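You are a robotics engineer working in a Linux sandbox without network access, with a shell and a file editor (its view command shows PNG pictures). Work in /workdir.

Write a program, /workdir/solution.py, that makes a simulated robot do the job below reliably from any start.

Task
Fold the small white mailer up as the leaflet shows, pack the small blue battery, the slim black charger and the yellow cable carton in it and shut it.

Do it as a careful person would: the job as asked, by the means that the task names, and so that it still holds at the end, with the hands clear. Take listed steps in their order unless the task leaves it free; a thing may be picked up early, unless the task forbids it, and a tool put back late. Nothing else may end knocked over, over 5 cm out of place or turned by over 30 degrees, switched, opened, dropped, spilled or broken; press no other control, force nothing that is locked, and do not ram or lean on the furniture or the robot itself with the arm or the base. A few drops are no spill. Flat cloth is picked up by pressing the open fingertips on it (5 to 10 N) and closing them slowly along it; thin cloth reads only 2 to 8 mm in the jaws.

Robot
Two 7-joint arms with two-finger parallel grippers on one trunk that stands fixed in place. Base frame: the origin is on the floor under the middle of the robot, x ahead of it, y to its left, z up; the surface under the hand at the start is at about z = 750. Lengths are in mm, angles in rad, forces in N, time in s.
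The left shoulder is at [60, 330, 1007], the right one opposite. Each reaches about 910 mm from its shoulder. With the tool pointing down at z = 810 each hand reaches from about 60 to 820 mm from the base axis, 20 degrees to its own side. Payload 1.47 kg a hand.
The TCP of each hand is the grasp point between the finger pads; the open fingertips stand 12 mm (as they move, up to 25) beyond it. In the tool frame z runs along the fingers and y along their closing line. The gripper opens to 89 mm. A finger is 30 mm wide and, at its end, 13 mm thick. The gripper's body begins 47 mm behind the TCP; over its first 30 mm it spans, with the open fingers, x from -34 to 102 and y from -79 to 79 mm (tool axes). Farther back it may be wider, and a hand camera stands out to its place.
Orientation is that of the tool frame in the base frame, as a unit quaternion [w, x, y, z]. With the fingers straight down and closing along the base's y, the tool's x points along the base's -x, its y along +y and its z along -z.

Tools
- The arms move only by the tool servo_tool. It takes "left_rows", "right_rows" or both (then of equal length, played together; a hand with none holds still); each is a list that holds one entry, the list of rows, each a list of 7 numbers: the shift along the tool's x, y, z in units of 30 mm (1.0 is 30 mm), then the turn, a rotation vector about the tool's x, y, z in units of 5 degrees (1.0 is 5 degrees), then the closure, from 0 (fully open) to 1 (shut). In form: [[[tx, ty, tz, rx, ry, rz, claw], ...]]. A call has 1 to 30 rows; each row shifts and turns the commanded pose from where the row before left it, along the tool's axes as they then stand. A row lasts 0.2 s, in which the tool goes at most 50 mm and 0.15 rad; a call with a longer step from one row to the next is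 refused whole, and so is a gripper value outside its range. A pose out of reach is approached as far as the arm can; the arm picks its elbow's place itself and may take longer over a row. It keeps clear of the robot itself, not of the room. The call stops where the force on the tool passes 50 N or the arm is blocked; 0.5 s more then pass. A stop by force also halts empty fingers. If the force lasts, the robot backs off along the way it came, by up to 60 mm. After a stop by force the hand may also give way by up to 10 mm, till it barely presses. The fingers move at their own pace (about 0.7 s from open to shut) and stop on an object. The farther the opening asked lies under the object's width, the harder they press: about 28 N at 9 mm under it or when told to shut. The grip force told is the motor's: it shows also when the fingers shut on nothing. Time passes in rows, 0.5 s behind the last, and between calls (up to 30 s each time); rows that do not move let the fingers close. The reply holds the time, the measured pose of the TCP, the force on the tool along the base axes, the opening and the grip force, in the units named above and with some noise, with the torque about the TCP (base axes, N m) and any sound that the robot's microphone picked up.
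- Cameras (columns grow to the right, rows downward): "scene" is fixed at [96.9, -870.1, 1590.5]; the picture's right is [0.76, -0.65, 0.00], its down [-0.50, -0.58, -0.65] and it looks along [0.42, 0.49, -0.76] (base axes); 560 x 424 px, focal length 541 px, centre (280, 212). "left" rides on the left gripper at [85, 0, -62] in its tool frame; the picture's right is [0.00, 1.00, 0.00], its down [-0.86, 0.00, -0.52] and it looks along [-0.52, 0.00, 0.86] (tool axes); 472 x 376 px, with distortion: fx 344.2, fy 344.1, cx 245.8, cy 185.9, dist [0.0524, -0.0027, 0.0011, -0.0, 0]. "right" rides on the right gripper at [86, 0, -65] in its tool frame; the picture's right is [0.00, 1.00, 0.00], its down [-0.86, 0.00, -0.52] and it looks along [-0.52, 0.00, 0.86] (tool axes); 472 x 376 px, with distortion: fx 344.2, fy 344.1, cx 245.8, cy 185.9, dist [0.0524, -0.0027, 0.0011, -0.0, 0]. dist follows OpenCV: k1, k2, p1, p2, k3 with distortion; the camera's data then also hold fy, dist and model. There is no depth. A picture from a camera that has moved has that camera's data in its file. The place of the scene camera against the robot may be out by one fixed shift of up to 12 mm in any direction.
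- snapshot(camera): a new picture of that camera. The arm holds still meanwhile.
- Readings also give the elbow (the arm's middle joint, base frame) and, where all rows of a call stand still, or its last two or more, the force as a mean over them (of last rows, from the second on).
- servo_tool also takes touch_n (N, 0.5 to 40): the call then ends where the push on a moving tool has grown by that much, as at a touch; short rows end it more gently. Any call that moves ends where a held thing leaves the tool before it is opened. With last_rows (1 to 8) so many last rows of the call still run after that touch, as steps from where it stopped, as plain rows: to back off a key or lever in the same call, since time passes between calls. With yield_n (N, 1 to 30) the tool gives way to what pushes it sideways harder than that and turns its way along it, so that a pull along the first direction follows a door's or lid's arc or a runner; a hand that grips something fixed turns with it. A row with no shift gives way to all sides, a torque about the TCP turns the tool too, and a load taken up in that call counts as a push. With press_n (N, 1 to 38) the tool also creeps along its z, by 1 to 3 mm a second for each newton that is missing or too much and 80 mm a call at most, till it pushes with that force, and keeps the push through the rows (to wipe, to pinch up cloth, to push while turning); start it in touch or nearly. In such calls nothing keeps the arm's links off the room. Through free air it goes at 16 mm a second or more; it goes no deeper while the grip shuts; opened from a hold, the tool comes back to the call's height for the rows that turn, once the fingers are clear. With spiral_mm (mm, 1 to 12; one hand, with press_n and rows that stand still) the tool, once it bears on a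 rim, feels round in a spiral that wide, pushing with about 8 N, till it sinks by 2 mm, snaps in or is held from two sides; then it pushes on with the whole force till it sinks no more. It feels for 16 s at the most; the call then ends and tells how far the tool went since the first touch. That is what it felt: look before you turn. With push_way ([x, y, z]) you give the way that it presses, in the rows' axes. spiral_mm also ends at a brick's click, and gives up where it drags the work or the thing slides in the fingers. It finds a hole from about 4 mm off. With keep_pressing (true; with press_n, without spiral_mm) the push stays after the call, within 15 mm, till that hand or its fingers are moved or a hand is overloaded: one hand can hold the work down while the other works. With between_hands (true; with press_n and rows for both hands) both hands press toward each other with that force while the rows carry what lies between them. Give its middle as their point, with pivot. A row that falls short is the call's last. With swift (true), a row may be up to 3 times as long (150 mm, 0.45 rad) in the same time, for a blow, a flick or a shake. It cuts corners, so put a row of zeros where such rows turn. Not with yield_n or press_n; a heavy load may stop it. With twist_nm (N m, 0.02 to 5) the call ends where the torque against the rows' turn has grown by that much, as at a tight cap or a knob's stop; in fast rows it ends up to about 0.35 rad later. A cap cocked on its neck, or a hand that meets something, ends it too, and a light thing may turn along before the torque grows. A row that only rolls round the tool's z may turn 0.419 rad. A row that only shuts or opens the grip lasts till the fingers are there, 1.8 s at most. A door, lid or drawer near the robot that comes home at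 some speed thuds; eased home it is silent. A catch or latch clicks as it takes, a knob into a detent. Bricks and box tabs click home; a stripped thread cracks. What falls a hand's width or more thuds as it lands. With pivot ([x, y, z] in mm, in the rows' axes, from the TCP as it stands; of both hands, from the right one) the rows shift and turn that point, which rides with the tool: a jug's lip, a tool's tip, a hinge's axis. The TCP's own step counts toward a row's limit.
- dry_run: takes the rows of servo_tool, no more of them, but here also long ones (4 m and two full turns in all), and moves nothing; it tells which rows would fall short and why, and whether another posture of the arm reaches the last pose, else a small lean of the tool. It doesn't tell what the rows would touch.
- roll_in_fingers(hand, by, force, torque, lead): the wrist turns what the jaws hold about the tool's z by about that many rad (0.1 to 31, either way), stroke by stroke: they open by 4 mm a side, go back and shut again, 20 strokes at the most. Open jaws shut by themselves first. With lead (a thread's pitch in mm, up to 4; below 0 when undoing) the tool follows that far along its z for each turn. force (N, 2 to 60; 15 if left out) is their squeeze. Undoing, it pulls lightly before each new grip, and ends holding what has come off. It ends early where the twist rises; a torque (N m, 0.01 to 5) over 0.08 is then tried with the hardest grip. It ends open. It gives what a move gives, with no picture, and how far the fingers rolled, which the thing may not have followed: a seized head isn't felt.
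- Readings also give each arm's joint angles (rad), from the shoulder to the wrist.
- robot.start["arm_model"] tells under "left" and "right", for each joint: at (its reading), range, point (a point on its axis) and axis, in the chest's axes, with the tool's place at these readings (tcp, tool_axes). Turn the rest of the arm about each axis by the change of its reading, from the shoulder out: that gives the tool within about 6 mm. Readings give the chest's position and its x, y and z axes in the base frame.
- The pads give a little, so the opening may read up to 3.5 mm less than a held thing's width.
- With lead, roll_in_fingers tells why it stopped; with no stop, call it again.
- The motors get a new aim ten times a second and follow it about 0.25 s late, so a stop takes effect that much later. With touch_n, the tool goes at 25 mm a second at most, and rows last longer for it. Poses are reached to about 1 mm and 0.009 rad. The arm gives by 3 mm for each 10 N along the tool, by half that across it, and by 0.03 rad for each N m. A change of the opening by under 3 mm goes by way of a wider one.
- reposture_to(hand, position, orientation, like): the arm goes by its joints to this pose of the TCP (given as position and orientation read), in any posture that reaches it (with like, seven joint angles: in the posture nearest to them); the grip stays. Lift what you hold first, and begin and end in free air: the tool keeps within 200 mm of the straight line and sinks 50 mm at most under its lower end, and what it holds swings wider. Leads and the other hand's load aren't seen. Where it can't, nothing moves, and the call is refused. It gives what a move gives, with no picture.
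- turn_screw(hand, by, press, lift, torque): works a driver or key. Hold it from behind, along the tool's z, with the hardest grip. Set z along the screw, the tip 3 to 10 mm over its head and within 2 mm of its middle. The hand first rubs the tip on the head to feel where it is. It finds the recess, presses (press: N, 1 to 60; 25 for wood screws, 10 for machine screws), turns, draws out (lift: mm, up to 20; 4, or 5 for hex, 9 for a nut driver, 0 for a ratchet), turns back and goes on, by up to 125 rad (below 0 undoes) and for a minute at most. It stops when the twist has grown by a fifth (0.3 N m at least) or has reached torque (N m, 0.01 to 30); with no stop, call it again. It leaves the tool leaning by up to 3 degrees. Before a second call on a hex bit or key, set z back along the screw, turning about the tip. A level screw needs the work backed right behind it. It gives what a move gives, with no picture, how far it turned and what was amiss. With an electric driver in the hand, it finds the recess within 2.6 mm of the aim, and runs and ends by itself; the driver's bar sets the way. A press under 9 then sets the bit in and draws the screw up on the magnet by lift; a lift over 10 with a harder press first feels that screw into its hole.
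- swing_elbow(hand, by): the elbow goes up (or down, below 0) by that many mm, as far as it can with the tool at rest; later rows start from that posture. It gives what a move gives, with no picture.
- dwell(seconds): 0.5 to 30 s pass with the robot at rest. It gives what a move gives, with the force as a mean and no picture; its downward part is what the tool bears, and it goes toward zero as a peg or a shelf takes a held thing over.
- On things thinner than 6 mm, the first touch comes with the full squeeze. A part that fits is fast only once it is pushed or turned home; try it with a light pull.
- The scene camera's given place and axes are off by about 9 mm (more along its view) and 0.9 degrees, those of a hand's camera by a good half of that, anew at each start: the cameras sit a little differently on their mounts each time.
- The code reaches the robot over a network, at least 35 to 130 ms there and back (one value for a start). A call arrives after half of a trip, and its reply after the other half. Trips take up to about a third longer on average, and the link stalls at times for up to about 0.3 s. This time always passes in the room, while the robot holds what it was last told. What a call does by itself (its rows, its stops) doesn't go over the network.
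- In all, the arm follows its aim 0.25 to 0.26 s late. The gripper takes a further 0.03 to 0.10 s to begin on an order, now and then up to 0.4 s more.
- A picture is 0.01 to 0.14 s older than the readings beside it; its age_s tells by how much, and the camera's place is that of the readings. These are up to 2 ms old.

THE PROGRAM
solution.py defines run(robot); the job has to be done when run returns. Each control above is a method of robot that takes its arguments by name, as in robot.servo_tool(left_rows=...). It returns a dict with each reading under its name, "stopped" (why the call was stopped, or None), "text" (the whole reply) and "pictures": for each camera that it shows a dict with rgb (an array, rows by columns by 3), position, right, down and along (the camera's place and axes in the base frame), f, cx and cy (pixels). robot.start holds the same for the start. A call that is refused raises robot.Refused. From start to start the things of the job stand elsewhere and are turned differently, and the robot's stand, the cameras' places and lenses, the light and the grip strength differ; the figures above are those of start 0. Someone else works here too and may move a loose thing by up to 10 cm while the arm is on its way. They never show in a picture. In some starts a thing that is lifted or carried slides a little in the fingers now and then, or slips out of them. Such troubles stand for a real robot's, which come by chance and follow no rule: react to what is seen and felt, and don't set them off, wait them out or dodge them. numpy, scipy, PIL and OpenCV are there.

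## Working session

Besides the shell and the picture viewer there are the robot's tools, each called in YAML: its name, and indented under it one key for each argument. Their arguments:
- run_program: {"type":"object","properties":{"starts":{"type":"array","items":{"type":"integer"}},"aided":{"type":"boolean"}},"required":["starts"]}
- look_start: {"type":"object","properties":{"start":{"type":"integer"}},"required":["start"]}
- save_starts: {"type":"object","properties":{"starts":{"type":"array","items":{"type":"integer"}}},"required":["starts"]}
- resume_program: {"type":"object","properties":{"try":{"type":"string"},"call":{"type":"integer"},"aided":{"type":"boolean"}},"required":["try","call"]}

Start 0 reads:
clock: 0.0
left_position: [451.7, 99.9, 992.6]
left_orientation: [0.0, 0.0, 1.0, 0.0]
left_ft_force: [-0.5, -0.2, -0.1]
left_torque: [-0.03, -0.03, 0.03]
left_width: 88.9
left_gripper_force: 0.0
left_joint angles: [0.475, -0.066, 0.056, 2.04, 0.003, 1.166, -2.615]
left_elbow: [87.8, 311.2, 1302.0]
right_position: [413.2, -208.3, 1090.5]
right_orientation: [0.0, 0.0, 1.0, 0.0]
right_ft_force: [-0.7, 0.1, 0.8]
right_torque: [-0.02, -0.02, -0.01]
right_width: 88.9
right_gripper_force: 0.0
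right_joint angles: [1.391, -0.559, -0.78, 2.021, -0.382, 1.541, -2.436]
right_elbow: [72.4, -459.1, 1276.1]
chest position: [0.0, 0.1, 1006.9]
chest axes: [[1.0, -0.0002, 0.0], [0.0002, 1.0, 0.0], [0.0, 0.0, 1.0]]
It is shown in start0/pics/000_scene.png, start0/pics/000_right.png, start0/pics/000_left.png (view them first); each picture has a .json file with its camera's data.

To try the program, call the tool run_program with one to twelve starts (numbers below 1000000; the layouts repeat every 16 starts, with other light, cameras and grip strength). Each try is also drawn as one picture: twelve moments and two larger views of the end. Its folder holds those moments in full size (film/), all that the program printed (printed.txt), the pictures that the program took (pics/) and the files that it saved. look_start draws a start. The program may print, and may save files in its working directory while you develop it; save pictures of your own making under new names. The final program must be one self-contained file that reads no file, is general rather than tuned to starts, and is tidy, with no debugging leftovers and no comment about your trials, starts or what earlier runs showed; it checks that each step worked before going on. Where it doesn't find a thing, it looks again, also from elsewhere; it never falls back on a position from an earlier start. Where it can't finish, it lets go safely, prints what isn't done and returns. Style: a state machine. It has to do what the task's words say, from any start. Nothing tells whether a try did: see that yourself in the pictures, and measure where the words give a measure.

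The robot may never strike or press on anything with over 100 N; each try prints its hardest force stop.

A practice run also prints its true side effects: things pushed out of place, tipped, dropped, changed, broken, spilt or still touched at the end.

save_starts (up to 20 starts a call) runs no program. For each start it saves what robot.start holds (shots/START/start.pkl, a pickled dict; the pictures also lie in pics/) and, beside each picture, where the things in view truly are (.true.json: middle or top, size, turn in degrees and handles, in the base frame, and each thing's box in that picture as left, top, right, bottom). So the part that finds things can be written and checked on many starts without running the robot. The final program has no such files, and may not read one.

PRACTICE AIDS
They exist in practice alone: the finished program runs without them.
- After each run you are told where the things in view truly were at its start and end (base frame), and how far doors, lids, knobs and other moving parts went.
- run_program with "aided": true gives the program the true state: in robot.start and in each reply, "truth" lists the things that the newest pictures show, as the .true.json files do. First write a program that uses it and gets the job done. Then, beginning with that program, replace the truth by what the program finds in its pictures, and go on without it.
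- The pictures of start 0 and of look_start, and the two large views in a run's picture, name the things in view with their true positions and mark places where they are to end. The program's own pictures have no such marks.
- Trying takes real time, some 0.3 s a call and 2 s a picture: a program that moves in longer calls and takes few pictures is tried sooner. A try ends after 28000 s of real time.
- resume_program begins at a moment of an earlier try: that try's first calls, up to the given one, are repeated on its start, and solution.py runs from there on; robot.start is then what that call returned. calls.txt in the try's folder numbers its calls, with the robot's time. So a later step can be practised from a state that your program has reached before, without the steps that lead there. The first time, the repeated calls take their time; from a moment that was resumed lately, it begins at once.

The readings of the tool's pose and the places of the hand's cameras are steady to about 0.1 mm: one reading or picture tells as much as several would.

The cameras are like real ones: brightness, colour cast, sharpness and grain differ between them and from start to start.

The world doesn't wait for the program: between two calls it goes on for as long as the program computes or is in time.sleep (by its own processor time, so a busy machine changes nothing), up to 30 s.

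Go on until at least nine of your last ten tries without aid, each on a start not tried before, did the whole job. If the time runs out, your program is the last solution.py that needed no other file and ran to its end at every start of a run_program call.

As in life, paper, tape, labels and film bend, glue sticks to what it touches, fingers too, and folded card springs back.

```bash
cd /workdir; ls -laR . | head -50; nproc; free -g; python3 -c "import cv2, numpy, scipy; print(cv2.__version__, numpy.__version__, scipy.__version__)"; pip list 2>/dev/null
```

```text
.:
total 16
drwxr-xr-x  4 agent agent 4096 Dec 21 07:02 .
drwxr-xr-x 22 root  root  4096 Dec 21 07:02 ..
drwxr-xr-x  2 agent agent 4096 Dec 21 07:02 pics
drwxr-xr-x  3 agent agent 4096 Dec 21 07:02 start0

./pics:
total 8
drwxr-xr-x 2 agent agent 4096 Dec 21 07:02 .
drwxr-xr-x 4 agent agent 4096 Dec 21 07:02 ..

./start0:
total 12
drwxr-xr-x 3 agent agent 4096 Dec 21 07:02 .
drwxr-xr-x 4 agent agent 4096 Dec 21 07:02 ..
drwxr-xr-x 2 agent agent 4096 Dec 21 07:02 pics

./start0/pics:
total 800
drwxr-xr-x 2 agent agent   4096 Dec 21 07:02 .
drwxr-xr-x 3 agent agent   4096 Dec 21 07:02 ..
-rw-r--r-- 1 agent agent    268 Jan  1  1970 000_left.json
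-rw-r--r-- 1 agent agent 219791 Jan  1  1970 000_left.png
-rw-r--r-- 1 agent agent    272 Jan  1  1970 000_right.json
-rw-r--r-- 1 agent agent 226541 Jan  1  1970 000_right.png
-rw-r--r-- 1 agent agent    196 Jan  1  1970 000_scene.json
-rw-r--r-- 1 agent agent 345964 Jan  1  1970 000_scene.png
2
               total        used        free      shared  buff/cache   available
Mem:               3           0           3           0           0           3
Swap:              0           0           0
4.12.0 2.3.5 1.16.1
```

View /workdir/start0/pics/000_scene.png

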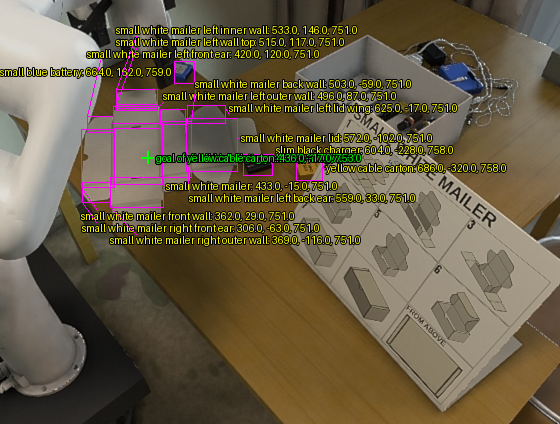

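View /workdir/start0/pics/000_right.png

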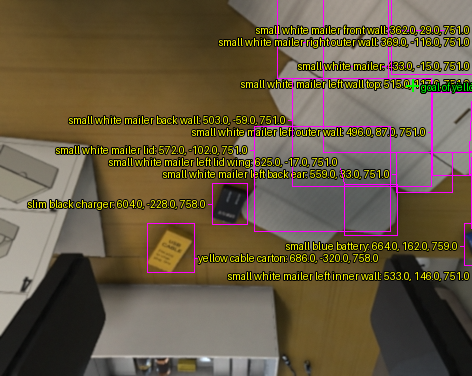

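View /workdir/start0/pics/000_left.png

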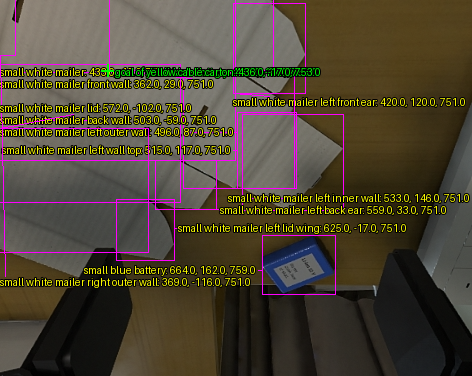

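save_starts:
  starts: [0,1,2,3,4,5,6,7,8,9,10,11,12,13,14,15]

```text
shots/0: start.pkl, pics/000_scene.true.json, pics/000_right.true.json, pics/000_left.true.json
shots/1: start.pkl, pics/000_scene.true.json, pics/000_right.true.json, pics/000_left.true.json
shots/2: start.pkl, pics/000_scene.true.json, pics/000_right.true.json, pics/000_left.true.json
shots/3: start.pkl, pics/000_scene.true.json, pics/000_right.true.json, pics/000_left.true.json
shots/4: start.pkl, pics/000_scene.true.json, pics/000_right.true.json, pics/000_left.true.json
shots/5: start.pkl, pics/000_scene.true.json, pics/000_right.true.json, pics/000_left.true.json
shots/6: start.pkl, pics/000_scene.true.json, pics/000_right.true.json, pics/000_left.true.json
shots/7: start.pkl, pics/000_scene.true.json, pics/000_right.true.json, pics/000_left.true.json
shots/8: start.pkl, pics/000_scene.true.json, pics/000_right.true.json, pics/000_left.true.json
shots/9: start.pkl, pics/000_scene.true.json, pics/000_right.true.json, pics/000_left.true.json
shots/10: start.pkl, pics/000_scene.true.json, pics/000_right.true.json, pics/000_left.true.json
shots/11: start.pkl, pics/000_scene.true.json, pics/000_right.true.json, pics/000_left.true.json
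shots/12: start.pkl, pics/000_scene.true.json, pics/000_right.true.json, pics/000_left.true.json
shots/13: start.pkl, pics/000_scene.true.json, pics/000_right.true.json, pics/000_left.true.json
shots/14: start.pkl, pics/000_scene.true.json, pics/000_right.true.json, pics/000_left.true.json
shots/15: start.pkl, pics/000_scene.true.json, pics/000_right.true.json, pics/000_left.true.json
```

```bash
cd /workdir; cat start0/pics/*.json; ls -R shots | head -40; cat shots/0/pics/*scene*.true.json
```

```text
{"position": [366.4, 100.3, 1054.3], "right": [0.002, 1.0, -0.0003], "down": [0.856, -0.0015, 0.5169], "along": [0.5169, -0.0013, -0.856], "f": 344.2, "cx": 245.8, "cy": 185.9, "fy": 344.1, "dist": [0.0524, -0.0027, 0.0011, -0.0, 0], "model": "radial", "age_s": 0.098}{"position": [326.4, -208.3, 1155.4], "right": [0.0018, 1.0, -0.0003], "down": [0.8557, -0.0014, 0.5175], "along": [0.5175, -0.0011, -0.8557], "f": 344.2, "cx": 245.8, "cy": 185.9, "fy": 344.1, "dist": [0.0524, -0.0027, 0.0011, -0.0, 0], "model": "radial", "age_s": 0.127}{"position": [96.9, -870.1, 1590.5], "right": [0.7596, -0.6504, 0.0], "down": [-0.4962, -0.5795, -0.6465], "along": [0.4205, 0.4911, -0.7629], "f": 540.6, "cx": 280.0, "cy": 212.0, "age_s": 0.103}shots:
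0
1
10
11
12
13
14
15
2
3
4
5
6
7
8
9

shots/0:
pics
start.pkl

shots/0/pics:
000_left.json
000_left.png
000_left.true.json
000_right.json
000_right.png
000_right.true.json
000_scene.json
000_scene.png
000_scene.true.json

shots/1:
pics
start.pkl

shots/1/pics:
000_left.json
000_left.png
{"time_s": 0.0, "things": [{"name": "small white mailer", "centre": [433.0, -15.0, 751.0], "size": [176.0, 103.0, 3.0], "yaw": -122.0, "tilt": 0, "foot_top_z": [750.0, 753.0], "box": [111, 123, 162, 184]}, {"name": "small blue battery", "centre": [664.0, 162.0, 759.0], "size": [55.0, 71.0, 19.0], "yaw": 31.0, "tilt": 0, "foot_top_z": [750.0, 769.0], "box": [174, 61, 194, 83]}, {"name": "small white mailer inside", "top": [436.0, -17.0, 753.0], "size": [132.0, 76.0], "yaw": -122.0}, {"name": "slim black charger", "centre": [604.0, -228.0, 758.0], "size": [36.0, 56.0, 16.0], "yaw": -109.0, "tilt": 0, "foot_top_z": [750.0, 766.0], "box": [243, 154, 272, 175]}, {"name": "yellow cable carton", "centre": [686.0, -320.0, 758.0], "size": [40.0, 75.0, 16.0], "yaw": 59.0, "tilt": 0, "foot_top_z": [750.0, 766.0], "box": [296, 159, 322, 180]}, {"name": "small white mailer left front ear", "centre": [420.0, 120.0, 751.0], "handles": [[432.0, 132.0, 751.0]], "moves": "turns", "axis": [0.85, -0.53, 0.0], "pivot": [406.0, 102.0, 751.0], "now": -0.0, "shut_open": [90.0, 0.0], "box": [87, 116, 113, 132]}, {"name": "small white mailer left outer wall", "centre": [496.0, 87.0, 751.0], "moves": "turns", "axis": [0.85, -0.53, 0.0], "pivot": [479.0, 60.0, 751.0], "now": -0.0, "shut_open": [90.0, 0.0], "box": [113, 106, 159, 128]}, {"name": "small white mailer left wall top", "centre": [515.0, 117.0, 751.0], "moves": "turns", "axis": [0.85, -0.53, 0.0], "pivot": [513.0, 114.0, 751.0], "now": -0.0, "shut_open":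 [90.0, 0.0], "box": [116, 104, 157, 110]}, {"name": "small white mailer left inner wall", "centre": [533.0, 146.0, 751.0], "handles": [[545.0, 165.0, 751.0]], "moves": "turns", "axis": [0.85, -0.53, 0.0], "pivot": [516.0, 120.0, 751.0], "now": -0.0, "shut_open": [90.0, 0.0], "box": [116, 89, 157, 108]}, {"name": "small white mailer front wall", "centre": [362.0, 29.0, 751.0], "moves": "turns", "axis": [0.53, 0.85, 0.0], "pivot": [389.0, 13.0, 751.0], "now": 0.0, "shut_open": [90.0, 0.0], "box": [81, 129, 114, 187]}, {"name": "small white mailer left back ear", "centre": [559.0, 33.0, 751.0], "handles": [[564.0, 50.0, 751.0]], "moves": "turns", "axis": [0.85, -0.53, 0.0], "pivot": [549.0, 13.0, 751.0], "now": 0.0, "shut_open": [90.0, 0.0], "box": [160, 109, 185, 124]}, {"name": "small white mailer back wall", "centre": [503.0, -59.0, 751.0], "moves": "turns", "axis": [-0.53, -0.85, 0.0], "pivot": [476.0, -42.0, 751.0], "now": -0.0, "shut_open": [90.0, 0.0], "box": [159, 121, 191, 177]}, {"name": "small white mailer left lid wing", "centre": [625.0, -17.0, 751.0], "handles": [[645.0, -2.0, 751.0]], "moves": "turns", "axis": [0.85, -0.53, 0.0], "pivot": [611.0, -35.0, 751.0], "now": 0.0, "shut_open": [90.0, 0.0], "box": [187, 105, 225, 123]}, {"name": "small white mailer right front ear", "centre": [306.0, -63.0, 751.0], "handles": [[301.0, -79.0, 751.0]], "moves": "turns", "axis": [-0.85, 0.53, 0.0], "pivot": [317.0, -42.0, 751.0], "now": -0.0, "shut_open": [90.0, 0.0], "box": [82, 182, 110, 202]}, {"name": "small white mailer right outer wall", "centre": [369.0, -116.0, 751.0], "moves": "turns", "axis": [-0.85, 0.53, 0.0], "pivot": [386.0, -89.0, 751.0], "now": -0.0, "shut_open": [90.0, 0.0], "box": [110, 177, 163, 207]}, {"name": "small white mailer lid", "centre": [572.0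, -102.0, 751.0], "moves": "turns", "axis": [-0.53, -0.85, 0.0], "pivot": [530.0, -75.0, 751.0], "now": -0.0, "shut_open": [90.0, 0.0], "box": [186, 118, 237, 171]}]}
```

```bash
cd /workdir; cat > show_true.py <<'E'
import json,sys
for s in sys.argv[1:]:
    seen={}
    for c in ['scene','left','right']:
        for t in json.load(open(f'shots/{s}/pics/000_{c}.true.json'))['things']:
            t.pop('box',None); seen[t['name']]=t
    print('start',s)
    for t in seen.values(): print('  ',json.dumps(t).replace('"',''))
E
python3 show_true.py 0 | tail -14; python3 - <<'E'
import json,pickle
for s in range(16):
    seen={}
    for c in ['scene','left','right']:
        for t in json.load(open(f'/workdir/shots/{s}/pics/000_{c}.true.json'))['things']:
            seen[t['name']]=t
    print('start',s, len(seen))
    for n,t in seen.items():
        if 'size' in t: print('   ',n,t.get('centre',t.get('top')),t['size'],t['yaw'])
d=pickle.load(open('/workdir/shots/0/start.pkl','rb'))
print(d.keys()); print(d['arm_model']); print(d['text'])
E
```

```text
   {name: small white mailer inside, top: [436.0, -17.0, 753.0], size: [132.0, 76.0], yaw: -122.0}
   {name: slim black charger, centre: [604.0, -228.0, 758.0], size: [36.0, 56.0, 16.0], yaw: -109.0, tilt: 0, foot_top_z: [750.0, 766.0]}
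   {name: yellow cable carton, centre: [686.0, -320.0, 758.0], size: [40.0, 75.0, 16.0], yaw: 59.0, tilt: 0, foot_top_z: [750.0, 766.0]}
   {name: small white mailer left front ear, centre: [420.0, 120.0, 751.0], handles: [[432.0, 132.0, 751.0]], moves: turns, axis: [0.85, -0.53, 0.0], pivot: [406.0, 102.0, 751.0], now: -0.0, shut_open: [90.0, 0.0]}
   {name: small white mailer left outer wall, centre: [496.0, 87.0, 751.0], moves: turns, axis: [0.85, -0.53, 0.0], pivot: [479.0, 60.0, 751.0], now: -0.0, shut_open: [90.0, 0.0]}
   {name: small white mailer left wall top, centre: [515.0, 117.0, 751.0], moves: turns, axis: [0.85, -0.53, 0.0], pivot: [513.0, 114.0, 751.0], now: -0.0, shut_open: [90.0, 0.0]}
   {name: small white mailer left inner wall, centre: [533.0, 146.0, 751.0], handles: [[545.0, 165.0, 751.0]], moves: turns, axis: [0.85, -0.53, 0.0], pivot: [516.0, 120.0, 751.0], now: -0.0, shut_open: [90.0, 0.0]}
   {name: small white mailer front wall, centre: [362.0, 29.0, 751.0], moves: turns, axis: [0.53, 0.85, 0.0], pivot: [389.0, 13.0, 751.0], now: 0.0, shut_open: [90.0, 0.0]}
   {name: small white mailer left back ear, centre: [559.0, 33.0, 751.0], handles: [[564.0, 50.0, 751.0]], moves: turns, axis: [0.85, -0.53, 0.0], pivot: [549.0, 13.0, 751.0], now: 0.0, shut_open: [90.0, 0.0]}
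   {name: small white mailer back wall, centre: [503.0, -59.0, 751.0], moves: turns, axis: [-0.53, -0.85, 0.0], pivot: [476.0, -42.0, 751.0], now: -0.0, shut_open: [90.0, 0.0]}
   {name: small white mailer left lid wing, centre: [625.0, -17.0, 751.0], handles: [[645.0, -2.0, 751.0]], moves: turns, axis: [0.85, -0.53, 0.0], pivot: [611.0, -35.0, 751.0], now: 0.0, shut_open: [90.0, 0.0]}
   {name: small white mailer right front ear, centre: [306.0, -63.0, 751.0], handles: [[301.0, -79.0, 751.0]], moves: turns, axis: [-0.85, 0.53, 0.0], pivot: [317.0, -42.0, 751.0], now: -0.0, shut_open: [90.0, 0.0]}
   {name: small white mailer right outer wall, centre: [369.0, -116.0, 751.0], moves: turns, axis: [-0.85, 0.53, 0.0], pivot: [386.0, -89.0, 751.0], now: -0.0, shut_open: [90.0, 0.0]}
   {name: small white mailer lid, centre: [572.0, -102.0, 751.0], moves: turns, axis: [-0.53, -0.85, 0.0], pivot: [530.0, -75.0, 751.0], now: -0.0, shut_open: [90.0, 0.0]}
start 0 16
    small white mailer [433.0, -15.0, 751.0] [176.0, 103.0, 3.0] -122.0
    small blue battery [664.0, 162.0, 759.0] [55.0, 71.0, 19.0] 31.0
    small white mailer inside [436.0, -17.0, 753.0] [132.0, 76.0] -122.0
    slim black charger [604.0, -228.0, 758.0] [36.0, 56.0, 16.0] -109.0
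    yellow cable carton [686.0, -320.0, 758.0] [40.0, 75.0, 16.0] 59.0
start 1 16
    small white mailer [592.0, -20.0, 751.0] [176.0, 103.0, 3.0] 159.0
    small blue battery [719.0, 205.0, 759.0] [55.0, 71.0, 19.0] -171.0
    small white mailer inside [591.0, -24.0, 753.0] [132.0, 76.0] 159.0
    slim black charger [636.0, -304.0, 758.0] [36.0, 56.0, 16.0] 56.0
    yellow cable carton [799.0, -206.0, 758.0] [40.0, 75.0, 16.0] -159.0
start 2 16
    small white mailer [385.0, 43.0, 751.0] [176.0, 103.0, 3.0] -105.0
    small blue battery [581.0, 199.0, 759.0] [55.0, 71.0, 19.0] 66.0
    small white mailer inside [389.0, 42.0, 753.0] [132.0, 76.0] -105.0
    slim black charger [581.0, -183.0, 758.0] [36.0, 56.0, 16.0] 5.0
    yellow cable carton [589.0, -277.0, 758.0] [40.0, 75.0, 16.0] 8.0
start 3 16
    small white mailer [473.0, -58.0, 751.0] [176.0, 103.0, 3.0] -69.0
    small blue battery [569.0, 198.0, 759.0] [55.0, 71.0, 19.0] -42.0
    small white mailer inside [477.0, -56.0, 753.0] [132.0, 76.0] -69.0
    slim black charger [677.0, -167.0, 758.0] [36.0, 56.0, 16.0] -6.0
    yellow cable carton [684.0, -325.0, 758.0] [40.0, 75.0, 16.0] -42.0
start 4 16
    small white mailer [515.0, 186.0, 751.0] [176.0, 103.0, 3.0] 159.0
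    small blue battery [636.0, 347.0, 759.0] [55.0, 71.0, 19.0] -174.0
    small white mailer inside [513.0, 182.0, 753.0] [132.0, 76.0] 159.0
    slim black charger [627.0, -95.0, 758.0] [36.0, 56.0, 16.0] -134.0
    yellow cable carton [627.0, -180.0, 758.0] [40.0, 75.0, 16.0] -80.0
start 5 16
    small white mailer [436.0, 34.0, 751.0] [176.0, 103.0, 3.0] -84.0
    small blue battery [587.0, 328.0, 759.0] [55.0, 71.0, 19.0] -5.0
    small white mailer inside [440.0, 34.0, 753.0] [132.0, 76.0] -84.0
    slim black charger [631.0, -311.0, 758.0] [36.0, 56.0, 16.0] -91.0
    yellow cable carton [707.0, -158.0, 758.0] [40.0, 75.0, 16.0] -111.0
start 6 16
    small white mailer [571.0, 96.0, 751.0] [176.0, 103.0, 3.0] -50.0
    small blue battery [681.0, 348.0, 759.0] [55.0, 71.0, 19.0] 177.0
    small white mailer inside [574.0, 98.0, 753.0] [132.0, 76.0] -50.0
    slim black charger [795.0, -64.0, 758.0] [36.0, 56.0, 16.0] -29.0
    yellow cable carton [789.0, -208.0, 758.0] [40.0, 75.0, 16.0] -32.0
start 7 16
    small white mailer [342.0, 128.0, 751.0] [176.0, 103.0, 3.0] -119.0
    small blue battery [525.0, 342.0, 759.0] [55.0, 71.0, 19.0] 60.0
    small white mailer inside [346.0, 126.0, 753.0] [132.0, 76.0] -119.0
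    slim black charger [621.0, -92.0, 758.0] [36.0, 56.0, 16.0] 51.0
    yellow cable carton [520.0, -169.0, 758.0] [40.0, 75.0, 16.0] -167.0
start 8 16
    small white mailer [484.0, 35.0, 751.0] [176.0, 103.0, 3.0] -89.0
    small blue battery [651.0, 280.0, 759.0] [55.0, 71.0, 19.0] -34.0
    small white mailer inside [488.0, 35.0, 753.0] [132.0, 76.0] -89.0
    slim black charger [575.0, -246.0, 758.0] [36.0, 56.0, 16.0] 107.0
    yellow cable carton [587.0, -321.0, 758.0] [40.0, 75.0, 16.0] -111.0
start 9 15
    small white mailer [613.0, 115.0, 751.0] [176.0, 103.0, 3.0] 3.0
    small blue battery [635.0, 436.0, 759.0] [55.0, 71.0, 19.0] 129.0
    small white mailer inside [613.0, 119.0, 753.0] [132.0, 76.0] 3.0
    slim black charger [742.0, -61.0, 758.0] [36.0, 56.0, 16.0] -30.0
    yellow cable carton [733.0, -169.0, 758.0] [40.0, 75.0, 16.0] 28.0
    mailer leaflet [689.0, -444.0, 883.0] [420.0, 193.0, 265.0] -88.0
start 10 16
    small white mailer [409.0, 86.0, 751.0] [176.0, 103.0, 3.0] -121.0
    small blue battery [665.0, 170.0, 759.0] [55.0, 71.0, 19.0] -147.0
    small white mailer inside [412.0, 84.0, 753.0] [132.0, 76.0] -121.0
    slim black charger [704.0, -88.0, 758.0] [36.0, 56.0, 16.0] -147.0
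    yellow cable carton [539.0, -253.0, 758.0] [40.0, 75.0, 16.0] 126.0
start 11 16
    small white mailer [580.0, -80.0, 751.0] [176.0, 103.0, 3.0] -83.0
    small blue battery [708.0, 208.0, 759.0] [55.0, 71.0, 19.0] 17.0
    small white mailer inside [584.0, -79.0, 753.0] [132.0, 76.0] -83.0
    slim black charger [728.0, -272.0, 758.0] [36.0, 56.0, 16.0] -133.0
    yellow cable carton [795.0, -387.0, 758.0] [40.0, 75.0, 16.0] -79.0
start 12 16
    small white mailer [432.0, 64.0, 751.0] [176.0, 103.0, 3.0] -77.0
    small blue battery [669.0, 242.0, 759.0] [55.0, 71.0, 19.0] 46.0
    small white mailer inside [436.0, 65.0, 753.0] [132.0, 76.0] -77.0
    slim black charger [610.0, -81.0, 758.0] [36.0, 56.0, 16.0] 92.0
    yellow cable carton [590.0, -194.0, 758.0] [40.0, 75.0, 16.0] -111.0
start 13 16
    small white mailer [457.0, -38.0, 751.0] [176.0, 103.0, 3.0] 162.0
    small blue battery [528.0, 152.0, 759.0] [55.0, 71.0, 19.0] 45.0
    small white mailer inside [456.0, -41.0, 753.0] [132.0, 76.0] 162.0
    slim black charger [645.0, -216.0, 758.0] [36.0, 56.0, 16.0] -44.0
    yellow cable carton [636.0, -339.0, 758.0] [40.0, 75.0, 16.0] -56.0
start 14 16
    small white mailer [480.0, -29.0, 751.0] [176.0, 103.0, 3.0] -63.0
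    small blue battery [563.0, 220.0, 759.0] [55.0, 71.0, 19.0] 41.0
    small white mailer inside [484.0, -27.0, 753.0] [132.0, 76.0] -63.0
    slim black charger [561.0, -391.0, 758.0] [36.0, 56.0, 16.0] 63.0
    yellow cable carton [655.0, -299.0, 758.0] [40.0, 75.0, 16.0] 7.0
start 15 16
    small white mailer [478.0, 22.0, 751.0] [176.0, 103.0, 3.0] -81.0
    small blue battery [532.0, 260.0, 759.0] [55.0, 71.0, 19.0] 156.0
    small white mailer inside [482.0, 23.0, 753.0] [132.0, 76.0] -81.0
    slim black charger [591.0, -328.0, 758.0] [36.0, 56.0, 16.0] 149.0
    yellow cable carton [651.0, -177.0, 758.0] [40.0, 75.0, 16.0] -46.0
dict_keys(['stopped', 'text', 'clock', 'left_position', 'left_orientation', 'left_ft_force', 'left_torque', 'left_width', 'left_gripper_force', 'left_joint angles', 'left_elbow', 'right_position', 'right_orientation', 'right_ft_force', 'right_torque', 'right_width', 'right_gripper_force', 'right_joint angles', 'right_elbow', 'chest position', 'chest axes', 'pictures', 'arm_model'])
{'left': {'at': [0.47438, -0.06597, 0.05515, 2.04099, 0.00384, 1.1664, -2.61398], 'range': [[-3.05433, 3.05433], [-2.02458, 2.05949], [-3.05433, 3.05433], [-0.05236, 3.15905], [-3.05433, 3.05433], [-1.65806, 3.10669], [-3.05433, 3.05433]], 'point': [[60.0, 330.0, 0.0], [60.0, 330.0, 0.0], [42.8, 338.8, 292.4], [88.0, 312.3, 295.8], [386.2, 138.1, 232.3], [386.2, 138.1, 232.3], [451.9, 99.8, 135.3]], 'axis': [[0.0, 0.0, -1.0], [0.4568, 0.8896, 0.0], [0.0586, -0.0301, -0.9978], [0.505, 0.8631, 0.0036], [-0.7942, 0.4631, 0.3935], [0.5037, 0.8639, 0.0], [0.0, -0.0001, 1.0]], 'slides': [False, False, False, False, False, False, False], 'tcp': [451.9, 99.9, -14.5], 'tool_axes': [[-1.0, 0.0003, 0.0], [0.0003, 1.0, 0.0001], [0.0, 0.0001, -1.0]]}, 'right': {'at': [1.39033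, -0.55903, -0.77964, 2.02039, -0.38275, 1.54165, -2.43683], 'range': [[-3.05433, 3.05433], [-2.02458, 2.05949], [-3.05433, 3.05433], [-0.05236, 3.15905], [-3.05433, 3.05433], [-1.65806, 3.10669], [-3.05433, 3.05433]], 'point': [[60.0, -330.0, 0.0], [60.0, -330.0, 0.0], [32.1, -482.9, 248.4], [74.1, -458.4, 268.2], [355.3, -257.4, 330.2], [355.3, -257.4, 330.2], [413.3, -208.2, 233.2]], 'axis': [[0.0, 0.0, 1.0], [-0.9838, 0.1794, 0.0], [-0.0952, -0.5218, 0.8477], [-0.5926, 0.7139, 0.3729], [0.7617, 0.6473, -0.0288], [-0.6476, 0.762, -0.0005], [0.0006, -0.0002, -1.0]], 'slides': [False, False, False, False, False, False, False], 'tcp': [413.3, -208.2, 83.4], 'tool_axes': [[-1.0, 0.0004, -0.0006], [0.0004, 1.0, -0.0002], [0.0006, -0.0002, -1.0]]}}
clock: 0.0
left_position: [451.7, 99.9, 992.6]
left_orientation: [0.0, 0.0, 1.0, 0.0]
left_ft_force: [-0.5, -0.2, -0.1]
left_torque: [-0.03, -0.03, 0.03]
left_width: 88.9
left_gripper_force: 0.0
left_joint angles: [0.475, -0.066, 0.056, 2.04, 0.003, 1.166, -2.615]
left_elbow: [87.8, 311.2, 1302.0]
right_position: [413.2, -208.3, 1090.5]
right_orientation: [0.0, 0.0, 1.0, 0.0]
right_ft_force: [-0.7, 0.1, 0.8]
right_torque: [-0.02, -0.02, -0.01]
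right_width: 88.9
right_gripper_force: 0.0
right_joint angles: [1.391, -0.559, -0.78, 2.021, -0.382, 1.541, -2.436]
right_elbow: [72.4, -459.1, 1276.1]
chest position: [0.0, 0.1, 1006.9]
chest axes: [[1.0, -0.0002, 0.0], [0.0002, 1.0, 0.0], [0.0, 0.0, 1.0]]
```

```bash
cd /workdir; python3 - <<'E'
import cv2, numpy as np
for k in range(4):
    ims=[cv2.imread(f'shots/{s}/pics/000_scene.png') for s in range(4*k,4*k+4)]
    ims=[cv2.resize(i,None,fx=1.5,fy=1.5,interpolation=cv2.INTER_CUBIC) for i in ims]
    cv2.imwrite(f'pics/scenes{k}.png',np.vstack([np.hstack(ims[:2]),np.hstack(ims[2:])]))
E
```

```text
(no output)
```

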